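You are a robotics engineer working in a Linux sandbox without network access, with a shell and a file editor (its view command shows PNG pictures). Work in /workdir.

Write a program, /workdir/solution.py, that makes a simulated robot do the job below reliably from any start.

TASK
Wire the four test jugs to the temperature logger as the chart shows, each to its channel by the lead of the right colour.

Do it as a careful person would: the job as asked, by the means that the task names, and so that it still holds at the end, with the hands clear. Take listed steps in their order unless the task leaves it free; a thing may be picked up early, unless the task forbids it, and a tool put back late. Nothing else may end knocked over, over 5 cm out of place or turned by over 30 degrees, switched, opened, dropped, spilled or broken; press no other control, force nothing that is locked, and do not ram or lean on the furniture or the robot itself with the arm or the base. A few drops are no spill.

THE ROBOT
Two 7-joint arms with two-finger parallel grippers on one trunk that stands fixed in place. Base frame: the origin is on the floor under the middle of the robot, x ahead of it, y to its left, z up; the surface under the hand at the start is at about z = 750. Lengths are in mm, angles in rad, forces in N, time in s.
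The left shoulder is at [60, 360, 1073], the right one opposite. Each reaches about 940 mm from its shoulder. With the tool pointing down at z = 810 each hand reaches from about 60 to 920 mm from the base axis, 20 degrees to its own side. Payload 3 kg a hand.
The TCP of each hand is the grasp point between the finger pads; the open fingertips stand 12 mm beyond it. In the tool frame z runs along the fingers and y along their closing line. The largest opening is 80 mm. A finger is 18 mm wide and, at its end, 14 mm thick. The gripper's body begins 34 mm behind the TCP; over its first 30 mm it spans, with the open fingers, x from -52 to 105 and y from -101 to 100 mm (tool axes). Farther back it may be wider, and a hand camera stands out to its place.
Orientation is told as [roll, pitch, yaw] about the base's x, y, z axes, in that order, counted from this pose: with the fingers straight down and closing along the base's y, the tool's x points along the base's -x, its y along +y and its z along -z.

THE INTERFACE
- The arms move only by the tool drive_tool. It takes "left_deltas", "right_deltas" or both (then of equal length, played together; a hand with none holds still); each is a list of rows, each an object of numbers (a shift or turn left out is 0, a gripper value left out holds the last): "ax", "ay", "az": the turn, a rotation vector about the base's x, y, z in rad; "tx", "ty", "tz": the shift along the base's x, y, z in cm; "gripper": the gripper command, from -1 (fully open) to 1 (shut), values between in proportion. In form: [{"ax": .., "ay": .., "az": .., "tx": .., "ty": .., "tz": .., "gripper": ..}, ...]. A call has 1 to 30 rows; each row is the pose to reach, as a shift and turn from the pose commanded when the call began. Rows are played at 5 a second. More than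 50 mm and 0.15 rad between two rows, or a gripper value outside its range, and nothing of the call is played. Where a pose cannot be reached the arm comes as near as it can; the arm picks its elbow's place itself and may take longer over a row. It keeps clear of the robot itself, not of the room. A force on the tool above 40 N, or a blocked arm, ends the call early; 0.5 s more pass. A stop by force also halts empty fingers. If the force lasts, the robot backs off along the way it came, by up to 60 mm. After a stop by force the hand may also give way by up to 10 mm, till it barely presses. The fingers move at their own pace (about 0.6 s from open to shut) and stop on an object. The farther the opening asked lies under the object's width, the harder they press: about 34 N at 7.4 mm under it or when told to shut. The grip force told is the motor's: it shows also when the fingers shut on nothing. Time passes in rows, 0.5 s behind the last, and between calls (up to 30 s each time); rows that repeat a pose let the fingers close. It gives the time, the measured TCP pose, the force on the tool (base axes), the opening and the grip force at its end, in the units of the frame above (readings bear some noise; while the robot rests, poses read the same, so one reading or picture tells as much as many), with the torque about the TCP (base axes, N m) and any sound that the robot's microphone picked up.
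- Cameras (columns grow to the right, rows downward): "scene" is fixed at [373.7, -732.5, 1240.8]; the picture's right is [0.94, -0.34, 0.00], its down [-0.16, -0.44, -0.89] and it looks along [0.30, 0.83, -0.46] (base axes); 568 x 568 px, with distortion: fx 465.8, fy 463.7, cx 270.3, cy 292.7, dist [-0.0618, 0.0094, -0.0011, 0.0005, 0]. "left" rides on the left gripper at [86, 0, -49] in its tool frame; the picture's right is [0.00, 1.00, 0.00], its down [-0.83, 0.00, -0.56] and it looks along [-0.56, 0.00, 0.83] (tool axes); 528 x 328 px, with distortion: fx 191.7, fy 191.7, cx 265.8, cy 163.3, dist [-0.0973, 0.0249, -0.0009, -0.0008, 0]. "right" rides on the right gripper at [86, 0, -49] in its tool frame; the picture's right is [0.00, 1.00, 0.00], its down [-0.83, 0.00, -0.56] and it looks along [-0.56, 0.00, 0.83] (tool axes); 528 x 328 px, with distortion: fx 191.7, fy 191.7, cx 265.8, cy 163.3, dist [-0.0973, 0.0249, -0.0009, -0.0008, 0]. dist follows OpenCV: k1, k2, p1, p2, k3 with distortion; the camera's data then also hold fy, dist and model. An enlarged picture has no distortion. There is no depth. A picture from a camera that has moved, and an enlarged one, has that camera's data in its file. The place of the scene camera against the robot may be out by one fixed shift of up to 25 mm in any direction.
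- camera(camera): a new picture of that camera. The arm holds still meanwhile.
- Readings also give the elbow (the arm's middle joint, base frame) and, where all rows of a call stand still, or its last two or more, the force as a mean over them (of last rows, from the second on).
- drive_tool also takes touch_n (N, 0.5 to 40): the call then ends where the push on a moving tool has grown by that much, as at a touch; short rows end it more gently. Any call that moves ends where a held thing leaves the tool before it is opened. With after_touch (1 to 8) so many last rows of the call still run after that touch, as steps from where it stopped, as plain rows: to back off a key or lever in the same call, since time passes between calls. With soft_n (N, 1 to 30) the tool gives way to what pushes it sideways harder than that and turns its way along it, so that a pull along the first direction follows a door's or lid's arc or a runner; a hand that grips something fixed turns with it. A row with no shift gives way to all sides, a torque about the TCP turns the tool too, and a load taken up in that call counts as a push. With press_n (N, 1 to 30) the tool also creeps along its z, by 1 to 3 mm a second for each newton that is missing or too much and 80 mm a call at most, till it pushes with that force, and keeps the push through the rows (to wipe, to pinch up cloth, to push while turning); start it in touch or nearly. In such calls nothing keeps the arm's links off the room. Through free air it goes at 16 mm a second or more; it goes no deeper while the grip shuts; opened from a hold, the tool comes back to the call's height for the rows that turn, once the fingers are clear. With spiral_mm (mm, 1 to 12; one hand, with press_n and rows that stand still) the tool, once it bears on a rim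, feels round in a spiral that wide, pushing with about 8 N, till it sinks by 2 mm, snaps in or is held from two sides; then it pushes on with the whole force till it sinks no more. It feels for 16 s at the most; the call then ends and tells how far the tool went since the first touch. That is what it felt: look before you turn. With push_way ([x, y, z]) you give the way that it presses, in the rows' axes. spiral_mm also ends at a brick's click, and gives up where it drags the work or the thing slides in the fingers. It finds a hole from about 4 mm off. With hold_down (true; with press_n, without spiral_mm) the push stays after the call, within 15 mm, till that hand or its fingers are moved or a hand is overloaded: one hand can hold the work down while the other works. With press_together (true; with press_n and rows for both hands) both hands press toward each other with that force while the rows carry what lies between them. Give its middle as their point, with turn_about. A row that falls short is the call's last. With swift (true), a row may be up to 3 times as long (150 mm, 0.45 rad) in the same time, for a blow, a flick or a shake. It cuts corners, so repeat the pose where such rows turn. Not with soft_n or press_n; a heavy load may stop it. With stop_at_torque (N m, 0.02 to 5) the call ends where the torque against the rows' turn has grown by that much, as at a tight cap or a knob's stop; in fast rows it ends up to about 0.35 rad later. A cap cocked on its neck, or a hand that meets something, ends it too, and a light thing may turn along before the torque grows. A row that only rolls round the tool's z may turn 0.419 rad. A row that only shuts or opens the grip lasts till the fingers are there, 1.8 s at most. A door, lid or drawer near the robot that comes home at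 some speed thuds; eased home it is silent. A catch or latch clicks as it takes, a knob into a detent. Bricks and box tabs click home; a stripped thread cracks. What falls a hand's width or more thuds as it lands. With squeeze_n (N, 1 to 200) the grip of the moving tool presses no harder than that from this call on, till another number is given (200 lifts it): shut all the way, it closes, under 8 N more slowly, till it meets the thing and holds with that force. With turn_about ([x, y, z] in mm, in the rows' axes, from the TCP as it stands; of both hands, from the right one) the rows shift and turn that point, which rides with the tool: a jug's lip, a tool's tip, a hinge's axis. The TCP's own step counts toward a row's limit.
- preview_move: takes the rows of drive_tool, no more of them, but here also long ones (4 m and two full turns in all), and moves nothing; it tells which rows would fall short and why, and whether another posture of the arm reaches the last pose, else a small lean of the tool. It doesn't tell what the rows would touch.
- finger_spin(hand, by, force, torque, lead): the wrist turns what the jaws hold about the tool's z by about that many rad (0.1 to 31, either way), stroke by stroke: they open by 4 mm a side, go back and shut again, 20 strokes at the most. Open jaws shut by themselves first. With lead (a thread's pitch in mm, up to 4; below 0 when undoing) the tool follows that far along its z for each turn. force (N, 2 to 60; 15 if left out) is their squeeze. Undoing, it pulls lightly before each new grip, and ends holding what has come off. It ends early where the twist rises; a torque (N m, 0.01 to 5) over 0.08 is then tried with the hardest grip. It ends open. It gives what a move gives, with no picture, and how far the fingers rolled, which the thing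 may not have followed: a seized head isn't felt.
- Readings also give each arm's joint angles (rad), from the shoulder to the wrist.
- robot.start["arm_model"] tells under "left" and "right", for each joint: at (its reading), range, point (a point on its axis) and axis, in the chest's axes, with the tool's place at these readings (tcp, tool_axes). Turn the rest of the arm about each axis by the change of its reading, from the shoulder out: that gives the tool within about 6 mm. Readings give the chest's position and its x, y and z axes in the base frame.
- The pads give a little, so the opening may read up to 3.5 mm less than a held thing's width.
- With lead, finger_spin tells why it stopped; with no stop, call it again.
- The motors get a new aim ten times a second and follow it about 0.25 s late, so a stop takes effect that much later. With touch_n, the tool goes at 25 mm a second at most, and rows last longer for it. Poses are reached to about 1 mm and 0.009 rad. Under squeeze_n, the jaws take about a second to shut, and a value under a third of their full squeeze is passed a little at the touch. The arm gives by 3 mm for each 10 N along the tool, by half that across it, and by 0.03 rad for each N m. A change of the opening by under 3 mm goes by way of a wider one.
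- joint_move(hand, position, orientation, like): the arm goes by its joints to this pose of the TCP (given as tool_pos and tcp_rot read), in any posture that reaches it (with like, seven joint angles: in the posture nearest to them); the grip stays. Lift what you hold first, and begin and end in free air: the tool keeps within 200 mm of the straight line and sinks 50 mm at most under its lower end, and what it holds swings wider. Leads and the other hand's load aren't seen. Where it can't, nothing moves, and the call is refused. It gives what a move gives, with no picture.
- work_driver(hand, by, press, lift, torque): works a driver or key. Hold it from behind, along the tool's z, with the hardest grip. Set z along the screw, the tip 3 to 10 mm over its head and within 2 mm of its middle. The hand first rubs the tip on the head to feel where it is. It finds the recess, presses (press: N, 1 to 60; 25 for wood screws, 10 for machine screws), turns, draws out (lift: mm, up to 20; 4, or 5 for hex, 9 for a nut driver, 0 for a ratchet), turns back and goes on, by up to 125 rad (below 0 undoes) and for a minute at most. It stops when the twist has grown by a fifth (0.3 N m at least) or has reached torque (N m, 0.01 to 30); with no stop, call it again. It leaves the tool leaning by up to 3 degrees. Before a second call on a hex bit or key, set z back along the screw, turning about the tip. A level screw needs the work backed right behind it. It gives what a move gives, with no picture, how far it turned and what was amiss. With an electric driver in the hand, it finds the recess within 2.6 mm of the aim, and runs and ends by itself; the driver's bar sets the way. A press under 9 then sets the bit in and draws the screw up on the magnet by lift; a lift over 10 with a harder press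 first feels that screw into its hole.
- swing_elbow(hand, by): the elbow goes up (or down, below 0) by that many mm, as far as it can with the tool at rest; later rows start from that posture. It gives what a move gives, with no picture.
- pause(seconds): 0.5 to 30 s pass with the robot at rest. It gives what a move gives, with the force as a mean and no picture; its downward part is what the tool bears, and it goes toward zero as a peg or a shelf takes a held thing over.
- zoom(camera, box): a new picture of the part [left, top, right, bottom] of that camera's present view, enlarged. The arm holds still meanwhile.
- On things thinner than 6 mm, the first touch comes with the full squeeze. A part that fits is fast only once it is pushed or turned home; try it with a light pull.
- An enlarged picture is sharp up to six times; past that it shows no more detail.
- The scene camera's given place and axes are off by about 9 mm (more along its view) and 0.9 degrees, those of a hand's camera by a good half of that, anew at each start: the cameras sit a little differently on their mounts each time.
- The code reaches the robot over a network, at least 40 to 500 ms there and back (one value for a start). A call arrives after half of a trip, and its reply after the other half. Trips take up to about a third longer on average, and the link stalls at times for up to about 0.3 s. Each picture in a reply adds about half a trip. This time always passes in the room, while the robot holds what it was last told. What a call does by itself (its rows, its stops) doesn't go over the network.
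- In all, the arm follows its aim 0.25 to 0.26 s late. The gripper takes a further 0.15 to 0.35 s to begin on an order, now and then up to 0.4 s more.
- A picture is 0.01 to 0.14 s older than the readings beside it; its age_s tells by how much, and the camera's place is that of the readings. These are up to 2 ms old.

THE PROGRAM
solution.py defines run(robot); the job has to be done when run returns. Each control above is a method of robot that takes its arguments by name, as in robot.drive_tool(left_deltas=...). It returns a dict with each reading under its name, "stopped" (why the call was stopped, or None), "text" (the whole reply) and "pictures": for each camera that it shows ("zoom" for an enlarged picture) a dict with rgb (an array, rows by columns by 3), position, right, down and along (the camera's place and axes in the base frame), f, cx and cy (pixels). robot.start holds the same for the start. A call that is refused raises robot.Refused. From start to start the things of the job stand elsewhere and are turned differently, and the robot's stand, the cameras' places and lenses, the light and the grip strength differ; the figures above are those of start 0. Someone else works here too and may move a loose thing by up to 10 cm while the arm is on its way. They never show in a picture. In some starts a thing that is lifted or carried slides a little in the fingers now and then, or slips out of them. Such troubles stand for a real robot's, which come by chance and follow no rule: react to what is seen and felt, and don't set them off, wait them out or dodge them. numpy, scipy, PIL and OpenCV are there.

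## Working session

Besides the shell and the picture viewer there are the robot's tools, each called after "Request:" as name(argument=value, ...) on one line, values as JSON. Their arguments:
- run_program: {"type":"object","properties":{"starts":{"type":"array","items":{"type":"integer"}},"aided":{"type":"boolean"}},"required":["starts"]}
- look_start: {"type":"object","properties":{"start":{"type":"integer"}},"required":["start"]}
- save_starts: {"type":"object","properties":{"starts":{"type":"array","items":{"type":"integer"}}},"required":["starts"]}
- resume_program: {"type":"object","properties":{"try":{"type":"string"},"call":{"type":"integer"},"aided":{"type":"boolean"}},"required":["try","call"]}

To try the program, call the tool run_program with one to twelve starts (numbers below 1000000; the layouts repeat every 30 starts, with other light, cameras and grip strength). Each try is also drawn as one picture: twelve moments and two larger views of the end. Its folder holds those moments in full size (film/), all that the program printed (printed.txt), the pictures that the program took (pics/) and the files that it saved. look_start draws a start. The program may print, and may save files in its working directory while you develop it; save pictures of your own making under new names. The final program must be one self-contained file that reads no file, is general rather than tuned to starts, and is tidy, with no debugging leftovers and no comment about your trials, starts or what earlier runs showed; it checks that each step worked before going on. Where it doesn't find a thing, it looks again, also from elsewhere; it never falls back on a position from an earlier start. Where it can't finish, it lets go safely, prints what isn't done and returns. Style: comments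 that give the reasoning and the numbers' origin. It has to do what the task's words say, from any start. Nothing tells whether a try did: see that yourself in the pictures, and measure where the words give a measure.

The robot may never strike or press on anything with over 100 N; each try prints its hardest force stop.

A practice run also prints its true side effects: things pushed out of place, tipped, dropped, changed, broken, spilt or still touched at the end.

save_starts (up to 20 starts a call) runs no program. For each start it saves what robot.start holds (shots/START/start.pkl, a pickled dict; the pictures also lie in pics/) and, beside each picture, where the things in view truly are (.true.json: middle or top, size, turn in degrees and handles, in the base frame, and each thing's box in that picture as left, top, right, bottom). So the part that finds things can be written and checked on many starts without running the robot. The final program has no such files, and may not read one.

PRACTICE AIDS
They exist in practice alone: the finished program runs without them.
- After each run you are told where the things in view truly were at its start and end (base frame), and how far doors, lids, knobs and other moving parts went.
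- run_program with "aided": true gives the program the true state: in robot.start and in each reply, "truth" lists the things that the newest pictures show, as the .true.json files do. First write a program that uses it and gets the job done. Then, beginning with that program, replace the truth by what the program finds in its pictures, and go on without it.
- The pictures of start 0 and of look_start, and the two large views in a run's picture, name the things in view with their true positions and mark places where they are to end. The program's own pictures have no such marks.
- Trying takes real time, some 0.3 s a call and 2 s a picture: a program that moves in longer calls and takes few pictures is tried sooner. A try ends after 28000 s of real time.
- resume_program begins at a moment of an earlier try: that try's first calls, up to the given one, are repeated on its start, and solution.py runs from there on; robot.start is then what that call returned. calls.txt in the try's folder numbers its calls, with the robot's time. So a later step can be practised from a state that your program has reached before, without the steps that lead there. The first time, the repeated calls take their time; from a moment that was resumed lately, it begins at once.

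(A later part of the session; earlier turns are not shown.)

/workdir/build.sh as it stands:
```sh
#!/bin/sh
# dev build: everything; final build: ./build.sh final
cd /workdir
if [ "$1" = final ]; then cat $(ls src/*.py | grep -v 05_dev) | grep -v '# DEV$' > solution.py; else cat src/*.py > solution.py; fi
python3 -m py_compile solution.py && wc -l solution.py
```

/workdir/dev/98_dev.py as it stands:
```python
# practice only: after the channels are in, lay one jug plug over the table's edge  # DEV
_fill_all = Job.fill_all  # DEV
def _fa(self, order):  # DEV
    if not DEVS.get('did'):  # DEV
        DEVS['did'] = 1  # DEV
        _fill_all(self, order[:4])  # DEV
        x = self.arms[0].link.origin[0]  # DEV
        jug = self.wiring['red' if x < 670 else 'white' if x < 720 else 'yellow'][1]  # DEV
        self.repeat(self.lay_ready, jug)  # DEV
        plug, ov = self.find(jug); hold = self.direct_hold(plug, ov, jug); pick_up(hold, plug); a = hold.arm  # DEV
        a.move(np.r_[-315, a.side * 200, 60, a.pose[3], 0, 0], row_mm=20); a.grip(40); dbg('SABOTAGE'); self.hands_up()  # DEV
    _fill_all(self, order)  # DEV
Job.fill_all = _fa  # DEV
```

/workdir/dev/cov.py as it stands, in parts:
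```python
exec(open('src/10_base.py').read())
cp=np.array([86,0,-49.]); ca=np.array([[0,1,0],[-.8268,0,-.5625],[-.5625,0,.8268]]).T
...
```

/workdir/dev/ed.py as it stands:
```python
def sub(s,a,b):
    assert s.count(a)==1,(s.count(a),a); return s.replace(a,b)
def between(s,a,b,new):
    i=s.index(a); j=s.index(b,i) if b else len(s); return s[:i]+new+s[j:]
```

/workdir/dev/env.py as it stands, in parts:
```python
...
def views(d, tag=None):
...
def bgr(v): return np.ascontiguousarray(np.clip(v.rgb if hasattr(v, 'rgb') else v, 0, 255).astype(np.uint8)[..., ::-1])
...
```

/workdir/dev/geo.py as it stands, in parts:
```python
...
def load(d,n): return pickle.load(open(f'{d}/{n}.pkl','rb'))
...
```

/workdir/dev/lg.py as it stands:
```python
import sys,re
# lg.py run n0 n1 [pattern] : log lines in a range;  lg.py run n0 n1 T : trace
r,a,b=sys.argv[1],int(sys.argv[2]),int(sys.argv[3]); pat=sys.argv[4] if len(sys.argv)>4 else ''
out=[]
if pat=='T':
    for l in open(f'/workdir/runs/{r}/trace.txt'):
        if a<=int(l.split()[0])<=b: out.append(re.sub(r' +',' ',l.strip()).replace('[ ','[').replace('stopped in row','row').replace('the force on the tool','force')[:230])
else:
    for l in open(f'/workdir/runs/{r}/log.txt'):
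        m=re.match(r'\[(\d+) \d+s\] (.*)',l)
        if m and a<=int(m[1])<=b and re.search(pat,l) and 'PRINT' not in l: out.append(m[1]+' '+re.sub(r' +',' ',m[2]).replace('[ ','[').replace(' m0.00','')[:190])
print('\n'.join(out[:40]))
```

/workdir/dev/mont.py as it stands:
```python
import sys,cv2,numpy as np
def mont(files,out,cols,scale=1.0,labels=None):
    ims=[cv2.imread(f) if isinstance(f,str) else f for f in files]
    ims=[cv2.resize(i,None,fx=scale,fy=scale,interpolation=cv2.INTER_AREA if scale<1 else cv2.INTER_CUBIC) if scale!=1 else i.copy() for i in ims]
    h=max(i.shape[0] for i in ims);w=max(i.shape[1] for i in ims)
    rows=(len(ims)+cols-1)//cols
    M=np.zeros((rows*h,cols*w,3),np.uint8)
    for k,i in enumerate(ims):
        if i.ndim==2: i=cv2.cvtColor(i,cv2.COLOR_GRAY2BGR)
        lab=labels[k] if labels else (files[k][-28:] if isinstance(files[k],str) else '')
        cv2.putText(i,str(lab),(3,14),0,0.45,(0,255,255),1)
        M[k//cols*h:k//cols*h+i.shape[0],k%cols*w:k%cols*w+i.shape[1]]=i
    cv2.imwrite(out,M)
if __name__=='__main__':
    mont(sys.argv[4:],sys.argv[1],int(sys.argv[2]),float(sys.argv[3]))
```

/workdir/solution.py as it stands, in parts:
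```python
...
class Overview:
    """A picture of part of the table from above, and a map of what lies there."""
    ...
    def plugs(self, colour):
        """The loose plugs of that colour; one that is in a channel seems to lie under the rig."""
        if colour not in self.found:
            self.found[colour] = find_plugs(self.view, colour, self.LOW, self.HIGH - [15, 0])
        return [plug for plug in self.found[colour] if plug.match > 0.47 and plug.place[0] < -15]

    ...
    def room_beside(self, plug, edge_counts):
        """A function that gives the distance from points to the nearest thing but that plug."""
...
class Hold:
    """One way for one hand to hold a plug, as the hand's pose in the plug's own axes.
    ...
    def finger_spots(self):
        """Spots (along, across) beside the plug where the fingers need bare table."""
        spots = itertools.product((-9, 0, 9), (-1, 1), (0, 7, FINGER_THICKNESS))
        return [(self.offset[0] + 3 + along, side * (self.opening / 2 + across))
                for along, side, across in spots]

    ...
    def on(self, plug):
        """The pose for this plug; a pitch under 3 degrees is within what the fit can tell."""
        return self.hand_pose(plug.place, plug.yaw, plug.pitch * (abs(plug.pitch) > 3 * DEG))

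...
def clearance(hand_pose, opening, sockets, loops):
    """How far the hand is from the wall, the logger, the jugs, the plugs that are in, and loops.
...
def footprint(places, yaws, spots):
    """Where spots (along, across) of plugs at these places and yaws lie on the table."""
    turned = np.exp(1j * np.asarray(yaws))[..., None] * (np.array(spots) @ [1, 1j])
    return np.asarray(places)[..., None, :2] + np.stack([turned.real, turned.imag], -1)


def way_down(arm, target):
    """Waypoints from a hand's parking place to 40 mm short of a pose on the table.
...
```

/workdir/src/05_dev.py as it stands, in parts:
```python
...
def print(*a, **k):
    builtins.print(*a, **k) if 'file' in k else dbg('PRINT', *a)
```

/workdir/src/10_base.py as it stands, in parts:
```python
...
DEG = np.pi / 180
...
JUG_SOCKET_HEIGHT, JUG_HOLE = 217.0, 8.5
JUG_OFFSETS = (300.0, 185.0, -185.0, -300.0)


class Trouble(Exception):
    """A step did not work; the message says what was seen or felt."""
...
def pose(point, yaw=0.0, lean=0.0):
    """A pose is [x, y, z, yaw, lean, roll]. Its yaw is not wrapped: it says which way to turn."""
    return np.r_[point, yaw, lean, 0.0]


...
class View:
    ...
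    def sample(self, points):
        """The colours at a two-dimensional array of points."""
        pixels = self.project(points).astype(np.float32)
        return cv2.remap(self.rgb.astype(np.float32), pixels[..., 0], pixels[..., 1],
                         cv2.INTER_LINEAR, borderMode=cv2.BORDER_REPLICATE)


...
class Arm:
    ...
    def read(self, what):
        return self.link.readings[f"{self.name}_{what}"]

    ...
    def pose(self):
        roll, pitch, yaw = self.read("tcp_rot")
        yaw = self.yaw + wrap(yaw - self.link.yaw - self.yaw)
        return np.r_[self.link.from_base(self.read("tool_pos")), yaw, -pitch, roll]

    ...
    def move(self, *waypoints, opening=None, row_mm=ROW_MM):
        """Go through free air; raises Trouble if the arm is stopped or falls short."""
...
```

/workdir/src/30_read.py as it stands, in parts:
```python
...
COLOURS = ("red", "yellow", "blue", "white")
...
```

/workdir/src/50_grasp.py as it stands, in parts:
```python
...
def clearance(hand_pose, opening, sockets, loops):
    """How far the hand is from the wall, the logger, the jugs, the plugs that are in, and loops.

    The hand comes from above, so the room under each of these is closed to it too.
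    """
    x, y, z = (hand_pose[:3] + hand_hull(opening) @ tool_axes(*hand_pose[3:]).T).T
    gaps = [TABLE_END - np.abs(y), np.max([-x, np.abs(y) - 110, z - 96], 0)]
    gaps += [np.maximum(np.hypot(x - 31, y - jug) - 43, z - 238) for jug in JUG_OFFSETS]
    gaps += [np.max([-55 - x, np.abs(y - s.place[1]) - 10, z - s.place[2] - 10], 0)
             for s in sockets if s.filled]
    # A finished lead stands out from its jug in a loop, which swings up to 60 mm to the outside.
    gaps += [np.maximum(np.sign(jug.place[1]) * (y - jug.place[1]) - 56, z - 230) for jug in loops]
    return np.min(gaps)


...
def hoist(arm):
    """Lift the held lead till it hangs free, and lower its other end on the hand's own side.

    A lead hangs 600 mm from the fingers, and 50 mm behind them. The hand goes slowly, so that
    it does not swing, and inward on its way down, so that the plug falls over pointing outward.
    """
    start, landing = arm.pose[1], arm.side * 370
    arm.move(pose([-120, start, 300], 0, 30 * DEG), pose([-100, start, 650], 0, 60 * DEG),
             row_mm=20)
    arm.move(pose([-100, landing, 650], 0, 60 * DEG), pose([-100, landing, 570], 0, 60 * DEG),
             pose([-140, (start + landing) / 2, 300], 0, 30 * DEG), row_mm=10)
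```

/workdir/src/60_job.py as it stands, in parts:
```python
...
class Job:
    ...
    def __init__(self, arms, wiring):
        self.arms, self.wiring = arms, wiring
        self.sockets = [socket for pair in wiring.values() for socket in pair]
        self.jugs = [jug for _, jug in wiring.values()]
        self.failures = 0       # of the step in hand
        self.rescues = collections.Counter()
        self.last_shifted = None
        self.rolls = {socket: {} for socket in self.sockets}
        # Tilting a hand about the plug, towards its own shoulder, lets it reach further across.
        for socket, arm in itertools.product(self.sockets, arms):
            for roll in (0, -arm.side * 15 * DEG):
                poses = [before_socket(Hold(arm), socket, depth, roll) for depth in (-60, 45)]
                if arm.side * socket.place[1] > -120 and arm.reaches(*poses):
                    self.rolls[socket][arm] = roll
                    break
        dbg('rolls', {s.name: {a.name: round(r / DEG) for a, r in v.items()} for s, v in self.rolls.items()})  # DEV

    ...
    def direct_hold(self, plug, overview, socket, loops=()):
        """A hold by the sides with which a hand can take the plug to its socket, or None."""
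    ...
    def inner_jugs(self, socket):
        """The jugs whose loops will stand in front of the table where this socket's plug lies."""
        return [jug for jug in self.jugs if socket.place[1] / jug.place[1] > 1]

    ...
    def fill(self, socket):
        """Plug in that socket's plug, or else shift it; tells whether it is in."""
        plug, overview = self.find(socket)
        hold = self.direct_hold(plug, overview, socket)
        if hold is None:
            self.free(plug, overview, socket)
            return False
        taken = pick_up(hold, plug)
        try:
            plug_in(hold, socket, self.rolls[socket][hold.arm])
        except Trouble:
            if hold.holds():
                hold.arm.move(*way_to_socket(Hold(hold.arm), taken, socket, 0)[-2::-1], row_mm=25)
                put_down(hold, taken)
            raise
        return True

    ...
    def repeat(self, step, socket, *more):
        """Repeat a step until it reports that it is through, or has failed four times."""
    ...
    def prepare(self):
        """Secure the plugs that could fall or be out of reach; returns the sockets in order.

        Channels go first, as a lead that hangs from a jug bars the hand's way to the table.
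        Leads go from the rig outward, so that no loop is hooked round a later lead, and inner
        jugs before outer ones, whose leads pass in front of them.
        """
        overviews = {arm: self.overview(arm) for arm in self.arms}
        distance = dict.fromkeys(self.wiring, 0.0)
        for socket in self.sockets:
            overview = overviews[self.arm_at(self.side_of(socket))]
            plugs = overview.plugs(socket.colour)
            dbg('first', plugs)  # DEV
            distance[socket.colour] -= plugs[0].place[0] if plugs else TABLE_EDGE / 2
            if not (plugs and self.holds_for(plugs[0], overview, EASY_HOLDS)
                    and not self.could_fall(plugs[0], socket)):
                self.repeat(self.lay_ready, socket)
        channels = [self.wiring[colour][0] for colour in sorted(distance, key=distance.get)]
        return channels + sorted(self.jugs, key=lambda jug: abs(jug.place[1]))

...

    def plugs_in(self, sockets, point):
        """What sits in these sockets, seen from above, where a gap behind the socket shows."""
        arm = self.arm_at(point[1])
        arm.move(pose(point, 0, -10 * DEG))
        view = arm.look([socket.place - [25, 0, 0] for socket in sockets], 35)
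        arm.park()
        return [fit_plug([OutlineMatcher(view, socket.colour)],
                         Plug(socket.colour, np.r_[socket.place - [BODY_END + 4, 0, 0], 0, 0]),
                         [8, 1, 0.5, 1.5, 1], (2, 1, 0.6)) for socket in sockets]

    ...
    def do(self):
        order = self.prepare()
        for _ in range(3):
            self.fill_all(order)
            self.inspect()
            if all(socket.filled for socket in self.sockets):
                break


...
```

View /workdir/v/a.png

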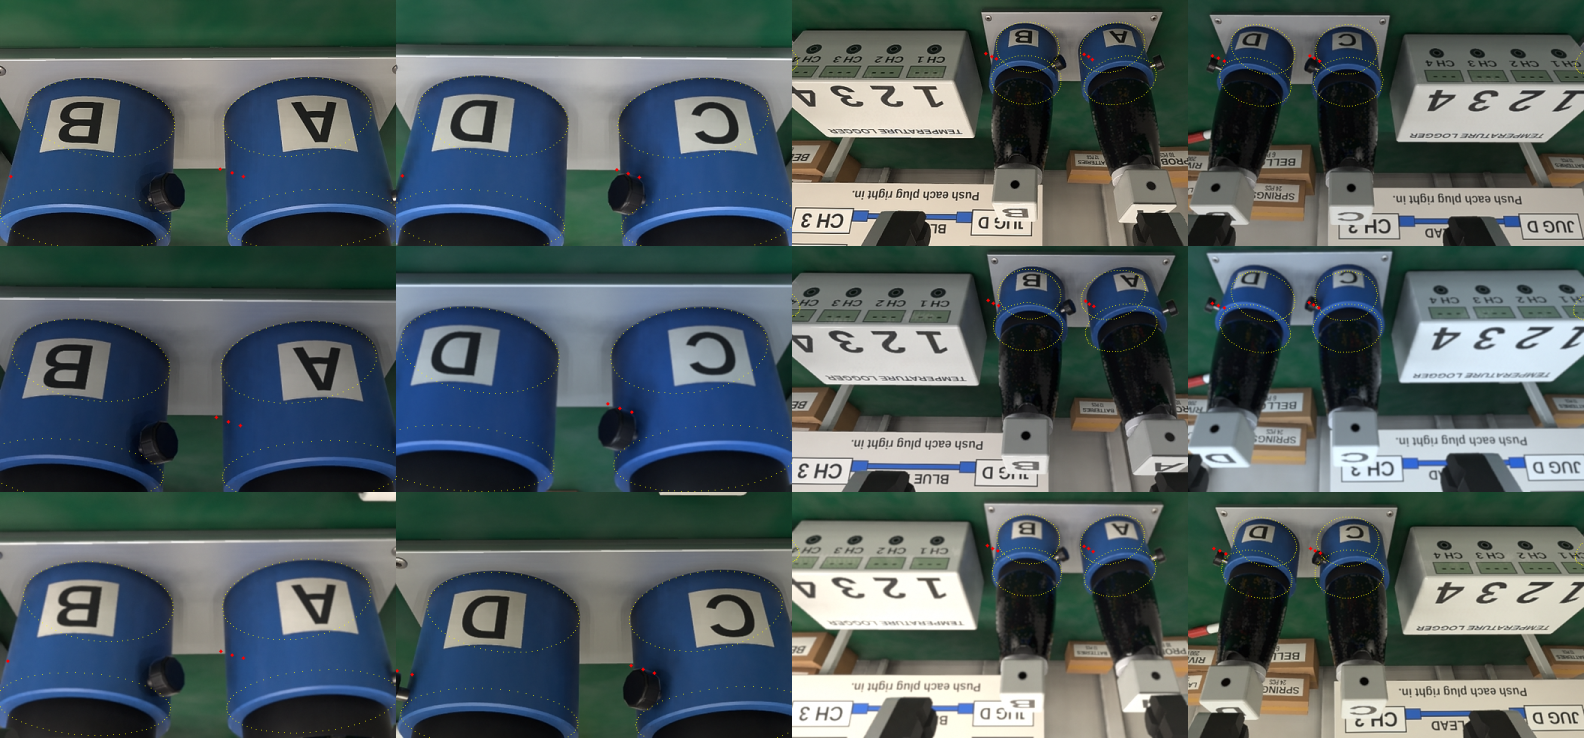

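```bash
cd /workdir && python3 dev/lg.py 017_start23 315 332 T | cut -c1-170; echo; python3 dev/lg.py 017_start28 414 432 T | cut -c1-150; echo; grep -n tug runs/017_start24/log.txt; grep origin runs/017_*/log.txt; grep -E ' r \[.* [3-6][0-9][0-9]\.[0-9 ]\] ' runs/017_start24/trace.txt | cut -c1-150 | tail -8
```

```text
315 532.2 l [-35.5 74.7 84.1] [0. -15. 0.] F [0.0, 0.1, 0.9] w 26.0 [0.6 0.7 -0.1 1.8 -0.1 0.4 0.7] el 266
316 533.0 l [-34.2 75. 85.9] [0. -15. 0.] F [-0.1, 0.6, 0.4] w 26.0 [0.6 0.7 -0.1 1.8 -0.1 0.4 0.7] el 264
317 534.6 l [-25.7 74.2 48.6] [-0. -16. 0.] F [0.5, 0.1, -0.2] w 26.0 [0.6 0.8 -0.1 1.8 -0.1 0.4 0.7] el 256
318 535.4 l [-23.7 74.8 51.2] [-0. -15. 0.] F [-0.5, 0.5, -0.1] w 26.0 [0.6 0.8 -0.1 1.8 -0.1 0.4 0.7] el 258
319 536.2 l [-23.5 75.1 50. ] [-0. -15. 0.] F [-0.3, 0.3, -0.3] w 26.0 [0.6 0.8 -0.1 1.8 -0.1 0.4 0.7] el 257
320 536.9 l [-24.3 74.3 51.3] [0. -15. -0.] F [-0.8, 0.4, -0.7] w 26.0 [0.6 0.7 -0.1 1.8 -0.1 0.4 0.7] el 257
321 538.3 l [-24.4 74.4 51.2] [0. -15. -0.] F [-0.7, 0.1, 0.4] w 13.5 [0.6 0.7 -0.1 1.8 -0.1 0.4 0.7] el 257
322 542.3 l [-73.3 74.1 50. ] [-0. -15. 0.] F [0.8, 0.2, -0.6] w 13.5 [0.7 0.7 -0.2 2. -0.2 0.3 0.7] el 254 ['heard: pop']
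323 547.1 l [-111.1 74. 456.4] [0. -43. -0.] F [1.0, 0.0, -0.7] w 13.5 [1. -0.1 -0.3 2. -0.7 0.7 1.1] el 386
324 549.7 l [-100.1 75.4 648.9] [-1. -60. 1.] F [-0.3, 0.0, -1.0] w 13.5 [0.9 -0.2 -0.2 1.8 -0.9 0.8 1.1] el 397
325 553.9 l [-100.6 240.7 648.9] [-0. -60. 0.] F [0.4, -0.1, -1.1] w 13.5 [0.9 -0.5 -0.4 2. -0.9 0.7 0.9] el 489 ['the left forearm leant on something, up to 12 N', 'row 
326 554.9 l [-105.3 237. 646.2] [-1. -60. 1.] F [0.1, 0.4, -0.6] w 13.5 [0.9 -0.5 -0.4 2. -0.9 0.7 0.9] el 490 ['the left forearm leant on something, up to 28 N', 'row 2 
327 556.1 l [-105.3 237.3 646.7] [-1. -60. 1.] F [0.5, -0.8, 0.3] w 25.4 [0.9 -0.5 -0.4 2. -0.9 0.7 0.9] el 490 ['the left forearm leant on something, up to 12 N', 'heard
328 557.8 l [-104.8 240.5 626.6] [-1. -56. 1.] F [0.0, 0.0, -0.8] w 80.0 [0.8 -0.4 -0.4 2.1 -0.8 0.7 0.8] el 476 ['the left forearm leant on something, up to 38 N', 'hard
329 558.7 l [-105. 240.2 626.8] [-1. -56. 1.] F [-0.5, 0.9, 0.7] w 80.0 [0.8 -0.4 -0.4 2.1 -0.8 0.7 0.8] el 476 {'hand': 'left', 'by': 150} ['hardest press of base, trunk
330 561.5 l [-171.7 241.1 319.8] [-1. -56. 1.] F [-0.3, -0.3, 0.2] w 80.0 [0.5 -0.3 -0.2 2.6 -1.9 0.3 2. ] el 438 ['hardest press of base, trunk or arm so far: 35 N']
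331 564.9 l [-149.6 259.6 340.2] [-0. -0. 0.] F [0.5, 0.4, -0.5] w 80.0 [0.1 -0.1 0.2 2.2 0. 1.1 0.3] el 389 {'hand': 'left', 'position': [544.5868681059923, 210.67193075
332 566.1 l [-93. 295.1 279.9] [-0. 18. -0.] F [-1.1, -1.1, -0.1] w 80.0 [0.1 0.2 0.1 1.8 0. 1.4 0.2] el 387 ['hardest press of base, trunk or arm so far: 35 N']

414 760.7 l [-52.6 23.4 95.9] [0. -15. -0.] F [-0.3, -0.1, -0.6] w 26.1 [0.4 0.7 0.1 1.7 -0.3 0.5 0.8] el 242
415 761.7 l [-33.7 25.5 84.8] [0. -15. -0.] F [0.5, -0.1, -0.4] w 26.1 [0.4 0.8 0.1 1.6 -0.3 0.5 0.7] el 240
416 763.4 l [-23.5 25.4 50.4] [-0. -15. -0.] F [0.1, -0.5, 0.7] w 26.1 [0.4 0.9 0.1 1.5 -0.3 0.5 0.7] el 237
417 764.3 l [-24.3 24.8 50.1] [0. -15. 0.] F [0.4, 0.1, -0.3] w 26.1 [0.4 0.9 0.1 1.5 -0.3 0.5 0.7] el 238
418 765.8 l [-24.2 24.9 50.1] [0. -15. 0.] F [-0.4, 1.0, 0.3] w 13.4 [0.4 0.9 0.1 1.5 -0.3 0.5 0.7] el 238
419 770.6 l [-74.3 25.5 49.5] [0. -15. 0.] F [-0.4, 0.2, -0.4] w 13.4 [0.5 0.8 0. 1.8 -0.4 0.4 0.8] el 231 ['heard: pop']
420 775.5 l [-110.2 25.6 455.8] [0. -43. -0.] F [0.2, -0.1, 0.2] w 13.4 [0.6 0. -0.1 1.9 -0.7 0.6 1. ] el 312
421 778.2 l [-100.2 26. 649.3] [0. -60. -0.] F [0.3, -0.3, -0.5] w 13.9 [0.6 -0. -0. 1.6 -0.8 0.8 1. ] el 318
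422 783.0 l [-99.2 231.3 650.7] [0. -60. -0.] F [-0.2, -0.7, 0.2] w 13.9 [0.5 -0.3 -0.2 2. -0.6 0.5 0.6] el 385
423 787.9 l [-101.1 370.9 579.3] [0. -60. -0.] F [1.0, 0.0, -0.3] w 13.9 [0.5 -0.4 -0.5 2.2 -0.5 0.3 0.4] el 421
424 792.8 l [-124. 266. 407.] [0. -42. 0.] F [-0.1, -0.3, 0.3] w 13.9 [0.5 -0.3 -0.3 2.4 -0.6 0.3 0.6] el 388
425 796.1 l [-140. 196.6 299.8] [0. -30. -0.] F [0.6, 0.1, -0.8] w 13.9 [0.5 -0.1 -0.3 2.4 -0.5 0.3 0.7] el 350
426 798.2 l [-140.1 112.3 125. ] [-0. -15. 0.] F [-0.4, -0.2, -0.2] w 13.9 [0.6 0.4 -0.2 2.2 -0.2 0.3 0.6] el 266
427 800.5 l [-69.7 23.9 42.4] [-0. -15. 0.] F [0.4, -0.1, 0.6] w 13.9 [0.6 0.8 -0.1 1.7 -0.1 0.4 0.7] el 203
429 802.0 l [-58.1 25.2 49.7] [-0. -6. -0.] F [0.0, -0.3, -0.2] w 13.9 [0.5 0.8 -0. 1.6 -0.1 0.6 0.5] el 222
430 802.9 l [-56.7 25.7 50.6] [-0. -7. 0.] F [-0.4, 0.1, 0.4] w 13.9 [0.5 0.8 -0. 1.6 -0.1 0.6 0.6] el 221
431 803.8 l [-57.1 24.5 50.6] [-0. -6. 0.] F [-0.6, -0.8, -0.8] w 13.9 [0.5 0.8 -0. 1.6 -0.1 0.6 0.6] el 222
432 806.3 l [-40.2 25.2 51.1] [-0. -6. -0.] F [-2.6, 0.0, 0.4] w 13.9 [0.5 0.9 -0. 1.5 -0.1 0.7 0.5] el 220 {'touch_n': 8}

107:[336 618s] tug
runs/017_start23/log.txt:[59 66s] origin [694.64 -49.3  751.06] 0.011640000831833808
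runs/017_start24/log.txt:[65 85s] origin [644.57 100.45 750.68] -0.11803384744348783
runs/017_start28/log.txt:[60 74s] origin [745.75  -0.3  750.35] 0.08569743531540472
344 639.2 r [-111.7  -74.8  456. ] [ -0. -44.   0.] F [-0.2, -0.4, -0.2] w 13.8 [ 1.  -0.1 -0.2  2.1 -0.8  0.8  1.2] el -436  
345 642.0 r [-100.   -75.   649.5] [ -1. -60.   1.] F [0.2, -0.3, 0.4] w 13.8 [ 1.  -0.2 -0.2  1.7 -0.9  0.9  1.2] el -440  
346 646.9 r [ -99.9 -279.5  649.2] [  0. -59.  -0.] F [0.0, 0.4, -0.6] w 13.8 [ 0.9 -0.6 -0.4  2.1 -1.   0.8  1. ] el -564  
347 651.9 r [-104.1 -352.5  537.4] [ -0. -56.  -0.] F [0.6, -0.2, 0.2] w 13.8 [ 0.8 -0.7 -0.5  2.4 -1.1  0.6  1. ] el -595  
348 656.9 r [-132.1 -253.5  358.6] [  0. -37.  -0.] F [0.1, -0.6, 0.0] w 13.8 [ 0.9 -0.4 -0.5  2.5 -0.9  0.6  1.1] el -540  
495 915.6 r [ -58.9 -239.4  341.5] [-0. 10. -0.] F [-0.4, -0.6, 0.2] w 79.9 [ 0.4  0.2 -0.1  1.8  0.1  1.4  0.4] el -413  
```

```bash
cd /workdir && python3 - <<'E'
import sys; sys.path.insert(0,'dev')
from ed import *
s=open('src/50_grasp.py').read()
s=sub(s,'''    gaps += [np.maximum(np.hypot(x - 31, y - jug) - 43, z - 238) for jug in JUG_OFFSETS]
''','''    gaps += [np.maximum(np.hypot(x - behind, y - jug - np.sign(jug) * out) - radius, z - top)
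             for jug in JUG_OFFSETS for behind, out, radius, top in (JUG_HOLDER, THUMBSCREW)]
''')
s=between(s,'''    A lead hangs 600 mm''',None,'''    A lead hangs 600 mm from the fingers, and 50 mm behind them. The hand goes slowly, so that
    it does not swing, and inward on its way down, so that the plug falls over pointing outward.
    It leans far to reach over the middle, and little before its shoulder, where a folded arm
    would push the elbow out to the wall.
    """
    start, landing = arm.pose[1], arm.side * 360
    arm.move(pose([-120, start, 300], 0, 20 * DEG), pose([-100, start, 650], 0, 60 * DEG),
             row_mm=20)
    arm.move(pose([-70, landing, 620], 0, 15 * DEG), pose([-70, landing, 540], 0, 15 * DEG),
             pose([-130, (start + landing) / 2, 300]), row_mm=10)
''')
open('src/50_grasp.py','w').write(s)
s=open('src/10_base.py').read()
s=sub(s,'''JUG_OFFSETS = (300.0, 185.0, -185.0, -300.0)
''','''JUG_OFFSETS = (300.0, 185.0, -185.0, -300.0)
# Upright cylinders as (behind a jug's socket, outward from it, radius, height).
JUG_HOLDER, THUMBSCREW = (31, 0, 43, 238), (0, 44, 12, 72)
''')
open('src/10_base.py','w').write(s)
s=open('src/60_job.py').read()
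s=s.replace('self.rescues','self.tries')
s=sub(s,'''        hold = self.direct_hold(plug, overview, socket)
        if hold is None:
''','''        hold = self.direct_hold(plug, overview, socket)
        self.tries[socket] += hold is not None
        if hold is None or self.tries[socket] % 3 == 0:     # twice in vain: try it elsewhere
''')
s=sub(s,'''returns the sockets in order.''','''returns channels and jugs in order.''')
s=sub(s,'''Secure the plugs that could fall or be out of reach; returns channels''','''Secure plugs that could fall or be out of reach; returns channels''')
s=between(s,'''        return channels + sorted(''','''    def plugs_in(''','''        return channels, sorted(self.jugs, key=lambda jug: abs(jug.place[1]))

    def fill_all(self, channels, jugs):
        for channel in channels:
            self.repeat(self.fill, channel)
        for jug in jugs:
            # A hand that reaches under a finished loop would catch it and pull a plug out.
            # Laying one plug ready can disturb its neighbour, hence twice.
            outer = [other for other in jugs if jug in self.inner_jugs(other)]
            for socket in [jug, *outer] * 2 if outer and not jug.filled else ():
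                self.repeat(self.lay_ready, socket)
            for socket in [*channels, jug]:     # laying a lead anew may have left a channel empty
                self.repeat(self.fill, socket)

''')
s=sub(s,'self.fill_all(order)','self.fill_all(*order)')
open('src/60_job.py','w').write(s)
s=open('dev/98_dev.py').read()
s=s.replace('def _fa(self, order)','def _fa(self, *order)').replace('_fill_all(self, order[:4])','_fill_all(self, order[0], [])').replace('_fill_all(self, order)','_fill_all(self, *order)')
s=s.replace("'red' if x < 670 else 'white' if x < 720 else 'yellow'","'white' if x < 720 else 'yellow'")
open('dev/98_dev.py','w').write(s)
E
grep -h origin runs/01[3-7]_*/log.txt -H | sed 's/runs.//; s/.log.txt.*origin//' | awk '{print $1,$2,$3,$4}' | sort -t t -k3 -n | tr '\n' ';'; python3 - <<'E'
import json,glob
for s in range(30):
    f=glob.glob(f'/workdir/shots/{s}/pics/*scene*.true.json')
    if not f: print(s,'-',end='; '); continue
    d=json.load(open(f[0]))
    d=d if isinstance(d,list) else d.get('things',d)
    P=[t['centre'] for t in d if 'plug' in t['name']]
    import numpy as np
    print(s,np.mean(P,0)[:2].round(),len(P),end='; ')
E
```

```text
013_start3 [644.44 -50.35 751.51];013_start4 [745.69 -50.2 749.91];013_start6 [645.37 49.63 749.93];013_start7 [745.98 -0.56 750.;014_start8 [644.67 -0.6 750.63];015_start8 [644.52 -0.63 750.42];014_start9 [744.53 -49.61 750.06];015_start9 [744.67 -49.57 750.6;013_start10 [745.28 50.47 750.21];014_start11 [744.7 -49.94 750.19];015_start11 [744.88 -49.9 750.35];014_start12 [694.38 100.01 750.62];014_start13 [644.85 49.45 750.14];015_start13 [644.76 49.5 750.91];014_start14 [744.97 0.16 750.98];013_start15 [744.41 0.45 750.83];014_start15 [744.35 0.32 750.98];015_start15 [744.42 0.47 751.05];016_start16 [695.74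 -49.99 750.04];016_start17 [745.73 -0.22 750.26];016_start18 [645.34 -50.47 749.72];016_start19 [644.45 0.69 750.95];016_start20 [645.47 -49.8 750.31];016_start21 [744.88 -0.85 749.62];016_start23 [694.7 -49.68 750.94];017_start23 [694.64 -49.3 751.06];016_start24 [644.52 100.48 751.08];017_start24 [644.57 100.45 750.68];016_start26 [744.22 0.08 750.24];016_start27 [644.81 -50.33 750.48];016_start28 [745.73 -0.42 750.34];017_start28 [745.75 -0.3 750.35];014_start29 [744.41 49.93 750.84];0 [594.   0.] 8; 1 [541.   0.] 8; 2 [588.  12.] 8; 3 [515. -56.] 8; 4 [581. -39.] 8; 5 [498. 104.] 8; 6 [496.  43.] 8; 7 [583. -30.] 8; 8 [494.  17.] 8; 9 [604. -65.] 8; 10 [622.  85.] 8; 11 [598. -63.] 8; 12 [557.  83.] 8; 13 [514.  11.] 8; 14 [598. -34.] 8; 15 [607.  12.] 8; 16 [550. -82.] 8; 17 [606.  -3.] 8; 18 [492. -10.] 8; 19 [498. -16.] 8; 20 [498. -62.] 8; 21 [613. -52.] 8; 22 [551.  16.] 8; 23 [538. -14.] 8; 24 [498. 146.] 8; 25 [602.  -0.] 8; 26 [583.  -2.] 8; 27 [502. -30.] 8; 28 [590.  -2.] 8; 29 [621.   9.] 8; 
```

```bash
cd /workdir && cp dev/98_dev.py src/ && ./build.sh && rm src/98_dev.py
```

```text
1478 solution.py
```

Request:
run_program(starts=[18,5,29], aided=true)

```text
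start 18: the program ran to its end; ended at 1319 s after 769 calls; force stops 0; side effects: none; picture: runs/018_start18/film.png
truly, at the start (base frame, mm): yellow lead middle [492.0, 72.0, 755.0]; yellow plug middle [484.0, 347.0, 757.0], turned 0.0 degrees; yellow plug middle [511.0, -203.0, 757.0], turned 3.0 degrees; white lead middle [563.0, -46.0, 753.0]; white plug middle [576.0, 230.0, 757.0], turned -177.0 degrees; white plug middle [549.0, -323.0, 757.0], turned 175.0 degrees; red lead middle [417.0, 33.0, 753.0]; red plug middle [416.0, 310.0, 757.0], turned -179.0 degrees; red plug middle [416.0, -244.0, 757.0], turned 179.0 degrees; blue lead middle [490.0, -96.0, 753.0]; blue plug middle [518.0, 178.0, 758.0], turned -84.0 degrees; blue plug middle [466.0, -371.0, 758.0], turned 139.0 degrees
truly, at the end (base frame, mm): yellow lead middle [539.0, 72.0, 877.0]; yellow plug middle [637.0, 250.0, 967.0], turned 90.0 degrees; yellow plug middle [637.0, -25.0, 793.0], turned -90.0 degrees; white lead middle [521.0, 87.0, 827.0]; white plug middle [637.0, 135.0, 967.0], turned 90.0 degrees; white plug middle [637.0, 25.0, 793.0], turned -90.0 degrees; red lead middle [505.0, -205.0, 861.0]; red plug middle [637.0, -125.0, 793.0], turned -92.0 degrees; red plug middle [637.0, -235.0, 967.0], turned -102.0 degrees; blue lead middle [535.0, -179.0, 862.0]; blue plug middle [637.0, -75.0, 793.0], turned 91.0 degrees; blue plug middle [637.0, -350.0, 967.0], turned -94.0 degrees; large steel spring middle [505.0, -620.0, 766.0], turned -90.0 degrees; white pump bellows middle [495.0, -700.0, 770.0], turned -90.0 degrees; marker pen middle [875.0, -490.0, 759.0], turned -70.0 degrees

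start 5: the program ran to its end; ended at 960 s after 630 calls; force stops 0; side effects: none; picture: runs/018_start5/film.png
truly, at the start (base frame, mm): yellow lead middle [477.0, 76.0, 753.0]; yellow plug middle [479.0, 353.0, 757.0], turned -180.0 degrees; yellow plug middle [474.0, -201.0, 757.0], turned 179.0 degrees; white lead middle [566.0, 151.0, 753.0]; white plug middle [555.0, 427.0, 757.0], turned -172.0 degrees; white plug middle [576.0, -126.0, 757.0], turned -180.0 degrees; red lead middle [419.0, 138.0, 753.0]; red plug middle [428.0, 414.0, 757.0], turned 179.0 degrees; red plug middle [408.0, -139.0, 757.0], turned 177.0 degrees; blue lead middle [531.0, 53.0, 753.0]; blue plug middle [528.0, 330.0, 757.0], turned -179.0 degrees; blue plug middle [532.0, -224.0, 757.0], turned 180.0 degrees
truly, at the end (base frame, mm): yellow lead middle [527.0, 278.0, 834.0]; yellow plug middle [637.0, 400.0, 967.0], turned -119.0 degrees; yellow plug middle [637.0, 125.0, 793.0], turned 91.0 degrees; white lead middle [509.0, 231.0, 832.0]; white plug middle [637.0, 285.0, 967.0], turned 90.0 degrees; white plug middle [637.0, 175.0, 793.0], turned 92.0 degrees; red lead middle [513.0, -58.0, 829.0]; red plug middle [637.0, 25.0, 793.0], turned 92.0 degrees; red plug middle [637.0, -85.0, 967.0], turned -92.0 degrees; blue lead middle [519.0, -71.0, 842.0]; blue plug middle [637.0, 75.0, 793.0], turned -92.0 degrees; blue plug middle [637.0, -200.0, 967.0], turned -90.0 degrees; large steel spring middle [505.0, -470.0, 766.0], turned -90.0 degrees; white pump bellows middle [495.0, -550.0, 770.0], turned -90.0 degrees; marker pen middle [875.0, -340.0, 759.0], turned -70.0 degrees

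start 29: the program ran to its end; ended at 913 s after 592 calls; force stops 0; side effects: none; picture: runs/018_start29/film.png
truly, at the start (base frame, mm): yellow lead middle [612.0, -44.0, 754.0]; yellow plug middle [591.0, 230.0, 757.0], turned 7.0 degrees; yellow plug middle [671.0, -313.0, 757.0], turned 18.0 degrees; white lead middle [657.0, 68.0, 754.0]; white plug middle [645.0, 344.0, 757.0], turned -177.0 degrees; white plug middle [720.0, -195.0, 766.0], turned -166.0 degrees; red lead middle [518.0, 72.0, 753.0]; red plug middle [525.0, 349.0, 757.0], turned 179.0 degrees; red plug middle [510.0, -205.0, 757.0], turned 178.0 degrees; blue lead middle [643.0, -66.0, 754.0]; blue plug middle [692.0, 202.0, 757.0], turned 165.0 degrees; blue plug middle [613.0, -337.0, 757.0], turned 179.0 degrees; large steel spring middle [605.0, -520.0, 766.0], turned -90.0 degrees
truly, at the end (base frame, mm): yellow lead middle [627.0, 213.0, 835.0]; yellow plug middle [737.0, 350.0, 967.0], turned 90.0 degrees; yellow plug middle [737.0, 75.0, 793.0], turned -135.0 degrees; white lead middle [625.0, 204.0, 830.0]; white plug middle [737.0, 235.0, 967.0], turned 89.0 degrees; white plug middle [737.0, 125.0, 793.0], turned -89.0 degrees; red lead middle [615.0, -110.0, 828.0]; red plug middle [737.0, -25.0, 793.0], turned 92.0 degrees; red plug middle [737.0, -135.0, 967.0], turned -92.0 degrees; blue lead middle [619.0, -120.0, 842.0]; blue plug middle [737.0, 25.0, 793.0], turned 93.0 degrees; blue plug middle [737.0, -250.0, 967.0], turned -90.0 degrees; large steel spring middle [605.0, -520.0, 766.0], turned -90.0 degrees; white pump bellows middle [595.0, -600.0, 770.0], turned -90.0 degrees; marker pen middle [975.0, -390.0, 759.0], turned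 -70.0 degrees
```

```bash
cd /workdir && sed -i 's/\[:420\]/[:620]/' dev/sum.py && python3 dev/sum.py 018; python3 dev/lg.py 018_start18 0 800 'find|place|SABO|tug' | sed 's/true.*//' | cut -c1-110
```

```text
5:  Als Al Crs Cr 1re 1rs@+ 3le 3ls 3ls 3ls+ 2re 2rs@+ 4le 4ln 4ls+ Ble Bl Bls Bl? Bl60? Br? Bl420? Br60?T+ BlNe Bl Al Bl Al Bls+ Crs Cr Drs Dr Cr Dr Crs+ Als+ Drs+ | el 371 
18:  Crs Crs Crs Crs Cr 1re 1rs+ 2r? 2r60e 2r? 2r60e 2rp6e 2rs@+ 3le[!283 stopped in row 3 (left hand): the held] 3lNn 3le 3ls+ 4ls+ Ble Bls Bl Bls Bl? Bl60? Br? Bl420? Br60?T+ Bl Als Al Bl Al Bls@@[!519 the plug did not snap in] Bls+ Crs Cr Drs Dr Cr Dr Crs+ Aln Als@+ Drs Drs+ | el 469 
29:  Als Al 1rT Ble 1re 1r Crs Cr 1rs+ 3le 3ls 3ls+ 2rpe 2rNs 2re 2rs+ 4ln 4ls+ Als Al Als Bl Al? Al60? Ar? Al420? Ar60?T+ AlNs Ale Al Bl Al Bls+ Cr Dr Cr Dr Crs+ Als+ Drs+ | el 345 
66 find jug C right None [<red [-229.3 -184.1 7.9] -90 0.6 m0.75>] 
66 place [-129. -344. 7.5] -73 room 14 pull 175 bend 0 sides [-90. 8. 0.]
87 find jug C right None [<red [-129.5 -346. 8.1] -73 -1.3 m0.78>] 
87 place [-105. -416. 7.5] -73 room 25 pull 74 bend 0 sides [-73. 8. 0.]
104 find jug C right None [<red [-105.6 -417.7 7.8] -73 1.1 m0.80>] 
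104 place [-137. -424. 7.5] -84 room 12 pull -0 bend 0 sides [-73. 8. 0.]
121 find jug C right None [<red [-138.2 -425.3 7.7] -84 0.5 m0.82>] 
121 place [-105. -416. 7.5] -72 room 13 pull -2 bend 0 sides [-84. 8. 0.]
138 find jug C right None [<red [-103.9 -416.2 7.7] -73 0.7 m0.80>] 
139 find channel 1 right None [<white [-96.1 -264.4 7.9] -93 0.7 m0.79>] 
139 place [-161. -400. 7.5] -103 room 16 pull 144 bend 0 ends [-3. 5. 0.]
159 find channel 1 right None [<white [-161.3 -402.9 7.5] -103 1.4 m0.81>] 
182 find channel 2 right None [] 
185 find channel 2 right 60 [<yellow [-127.1 -63.6 8.3] -131 2.3 m0.58>] 
185 place [-225. -72. 7.5] -132 room 13 pull 80 bend 15 ends [139. 5. 0.]
206 find channel 2 right None [] 
209 find channel 2 right 60 [<yellow [-226.4 -73.3 8. ] -136 -1.5 m0.75>] 
209 place [-225. -120. 7.5] -126 room 14 pull 34 bend 0 ends [134. 5. 0.]
228 find channel 2 right None [<yellow [-223.3 -118.2 8. ] -129 -1.3 m0.69>] 
228 place [-225. -168. 7.5] -106 room 12 pull 42 bend 15 ends [-39. 5. -0.]
245 find channel 2 right None [<yellow [-230.4 -164.8 8.1] -112 -1.9 m0.69>] 
274 find channel 3 left None [<blue [-129.1 218.5 7.9] 82 2.0 m0.69>] 
274 place [-193. 216. 7.5] 104 room 17 pull 1 bend 0 ends [-8. 5. -0.]
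288 find channel 3 left None [<blue [-164.2 219.4 7.8] 97 1.5 m0.71>] 
288 place [-161. 408. 7.5] 111 room 40 pull 30 bend 15 pin [100. 8. 0.]
311 find channel 3 left None [<blue [-163.2 220.2 7.8] 97 1.2 m0.72>] 
311 place [-193. 232. 7.5] 106 room 12 pull 18 bend 0 ends [7. 15. 0.]
328 find channel 3 left None [<blue [-191.4 231.7 8. ] 108 2.0 m0.72>] 
354 find channel 4 left None [<red [-208.1 107.6 7.5] 98 0.1 m0.75>] 
380 find jug B left None [<white [-109.1 137.2 7.6] 117 -0.2 m0.73>] 
380 place [-105. 400. 7.5] 100 room 18 pull 251 bend 0 ends [27. 5. 0.]
397 find jug B left None [<white [-94.1 399.2 7.5] 88 1.8 m0.91>] 
397 place [-105. 448. 7.5] 91 room 16 pull 49 bend 0 sides [88. 8. 0.]
415 find jug B left None [<white [-105.8 431.8 7.5] 89 2.3 m0.89>] 
416 find jug B left None [<white [-105.7 431.8 7.5] 89 2.3 m0.89>] 
428 SABOTAGE
432 find jug B left None [] 
435 find jug B left 60 [] 
436 find jug B right None [] 
439 find jug B left 420 [] 
```

```bash
cd /workdir && ./build.sh && grep -E ' l \[.* el 4[3-9]' runs/018_start18/trace.txt | sed 's/  */ /g' | cut -c1-150; cat dev/env.py; python3 - <<'E'
import sys; sys.path.insert(0,'dev')
from env import *
from builtins import print
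import solution as S, numpy as np, cv2, itertools
ims=[]
class A: side=-1
for v in views('018_start18','overview'):
    if v.n not in (87,104,121,138): continue
    ov=S.Overview(v); p=ov.plugs('red')[0]; room=ov.room_beside(p,False)
    h=S.Hold(A); bp=list(itertools.product(range(17,48,6),(-8,8)))
    print(v.n,p,'pin',room(S.footprint(p.place,p.yaw,bp)).reshape(-1,2).min(0),'fing',room(S.footprint(p.place,p.yaw,h.finger_spots())).min(),'clr',[round(S.clearance(q,26,[],[])) for q in (h.on(p),*S.way_down(A,h.on(p)))])
    ims.append(bgr(v))
mont(ims,'v/a.png',2,1.0)
E
```

```text
1465 solution.py
4 5.0 l [-109. 308.2 297.2] [-36. -20. -0.] F [-0.1, -0.6, 0.9] w 80.0 [ 0.5 -0.3 -0.3 2.5 0.1 0.6 -0.5] el 432 
5 6.0 l [-109. 308.2 297.3] [-35. -20. -0.] F [-0.4, 0.7, -0.1] w 80.0 [ 0.5 -0.3 -0.3 2.5 0.1 0.6 -0.5] el 435 {'hand': 'left', 'by': 150} 
451 840.1 l [-78.4 280.6 628.6] [ -0. -27. 0.] F [0.1, 0.2, -1.1] w 13.9 [ 0.8 -0.3 -0.4 1.8 -0.3 1.3 0.4] el 457 
452 845.1 l [-81.7 335.8 498.4] [ 0. -13. -0.] F [0.3, -0.3, -0.4] w 13.9 [ 0.8 -0.3 -0.5 2. -0.2 1.2 0.3] el 469 
import glob, pickle, sys, os, time
from mont import mont
for _f in sorted(glob.glob('/workdir/src/[0-9]*.py')): exec(compile(open(_f).read(), _f, 'exec'))
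def dbg(*a): pass
def views(d, tag=None):
    if not os.path.isdir(d): d = glob.glob(f'/workdir/runs/{d}')[0]
    out = []
    with open(d + '/views.pkl', 'rb') as f:
        while True:
            try: r = pickle.load(f)
            except EOFError: break
            if tag and r['tag'] != tag: continue
            v = View(cv2.imdecode(r['png'], 1), r['place'], r['axes'], r['f'], r['centre']); v.d = r; v.n = r['n']; v.run = os.path.basename(d); out.append(v)
    return out
def bgr(v): return np.ascontiguousarray(np.clip(v.rgb if hasattr(v, 'rgb') else v, 0, 255).astype(np.uint8)[..., ::-1])
def tr(t):
    d=unit(t['c']-t['tail']); return Plug(t['name'],np.r_[t['c']-9*d,np.arctan2(d[1],d[0]),np.arcsin(d[2])])
def draw(v,p,im=None,col=(0,255,255)):
    im=bgr(v) if im is None else im
    parts,pts,_=OUTLINE; tc=v.place-p.place; w=unit(np.cross(p.axis,tc)); F=np.array([p.axis,w,np.cross(w,p.axis)])
    q=pts.copy(); q[:,2]*=np.sign(q[:,0]-tc@p.axis)
    for x,y in v.project(p.place+q@F): cv2.circle(im,(int(round(x)),int(round(y))),1,col,-1)
    return im
87 <red [-129.5 -346.     8.1] -73 -1.3 m0.78> pin [0.9  1.95] fing 13.201151 clr [23, 58, 60, 29, 23]
104 <red [-105.6 -417.7    7.8] -73 1.1 m0.80> pin [1.7  1.07] fing 12.896424 clr [10, 65, 68, 49, 11]
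121 <red [-138.2 -425.3    7.7] -84 0.5 m0.82> pin [1.13 0.89] fing 13.770284 clr [35, 61, 61, 49, 37]
138 <red [-103.9 -416.2    7.7] -73 0.7 m0.80> pin [2.31 2.4 ] fing 15.288149 clr [8, 64, 69, 49, 10]
```

View /workdir/v/a.png

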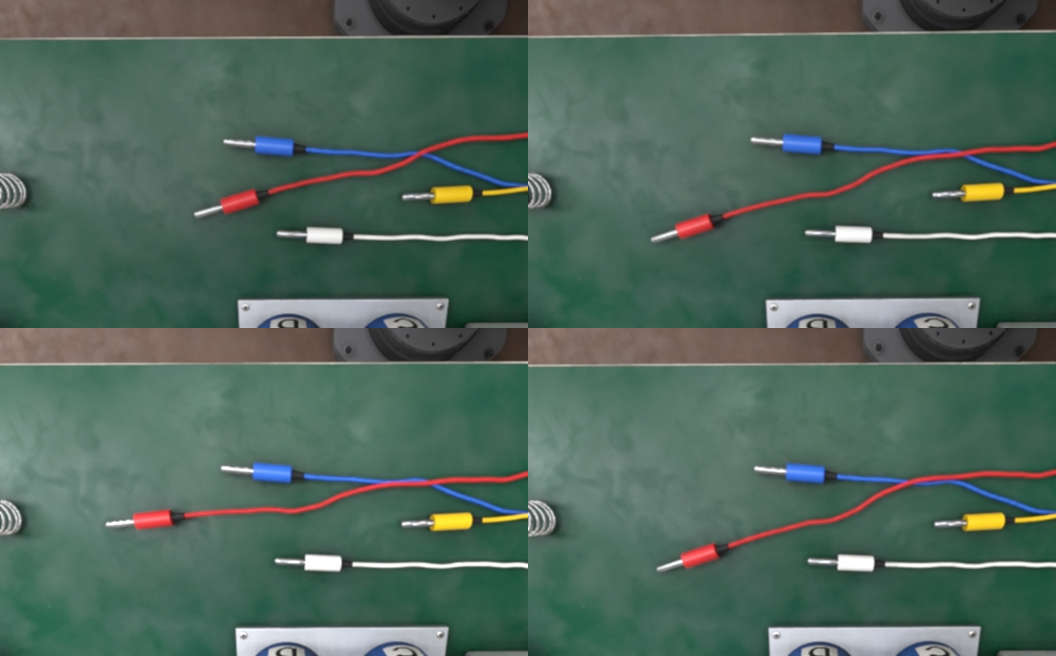

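```bash
cd /workdir && cat > dev/t9.py <<'E'
import sys; sys.path.insert(0,'/workdir/dev')
from env import *
from builtins import print
from multiprocessing import Pool
def one(run):
    cv2.setNumThreads(1); out=[]
    for v in views(run,'overview')[::3]:
        ov=Overview(v)
        for c in COLOURS:
            for p in ov.plugs(c)[:1]:
                room=ov.room_beside(p,False); r=[]
                for a0 in (17,23):
                    bp=list(itertools.product(range(a0,48,6),(-8,8)))
                    r.append(float(room(footprint(p.place,p.yaw,bp)).reshape(-1,2).min(0).max()))
                g=p.place+np.dstack([*np.meshgrid(np.arange(-40,60,.8),np.arange(-30,30,.8)),np.zeros((75,125))])@Rotation.from_euler('z',p.yaw).as_matrix().T
                out.append((v.run,v.n,c,*r,float(room(footprint(p.place,p.yaw,Hold(None).finger_spots())).min()),bgr(v.sample(g))))
    return out
if __name__=='__main__':
    R=sum(Pool(os.cpu_count()).map(one,sorted(glob.glob('/workdir/runs/01[5-8]_*'))),[])
    pickle.dump(R,open('/workdir/v/pin.pkl','wb'))
    b=[0,1,2,3,4,6,10,999]
    for k in (3,4,5): print(len(R),np.histogram([r[k] for r in R],b)[0])
    S=sorted([r for r in R if r[3]<2 and r[5]>2.5],key=lambda r:r[4])
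    print(len(S)); S=S[:48]
    mont([r[6] for r in S],'/workdir/v/a.png',8,1.2,[f'{r[3]:.0f} {r[4]:.1f}' for r in S])
E
OMP_NUM_THREADS=1 OPENBLAS_NUM_THREADS=1 timeout 560 python3 dev/t9.py
```

```text
568 [ 15  52  45   9   1   7 439]
568 [  1   3  20  67  29   7 441]
568 [114  14  18  19  26  38 339]
46
```

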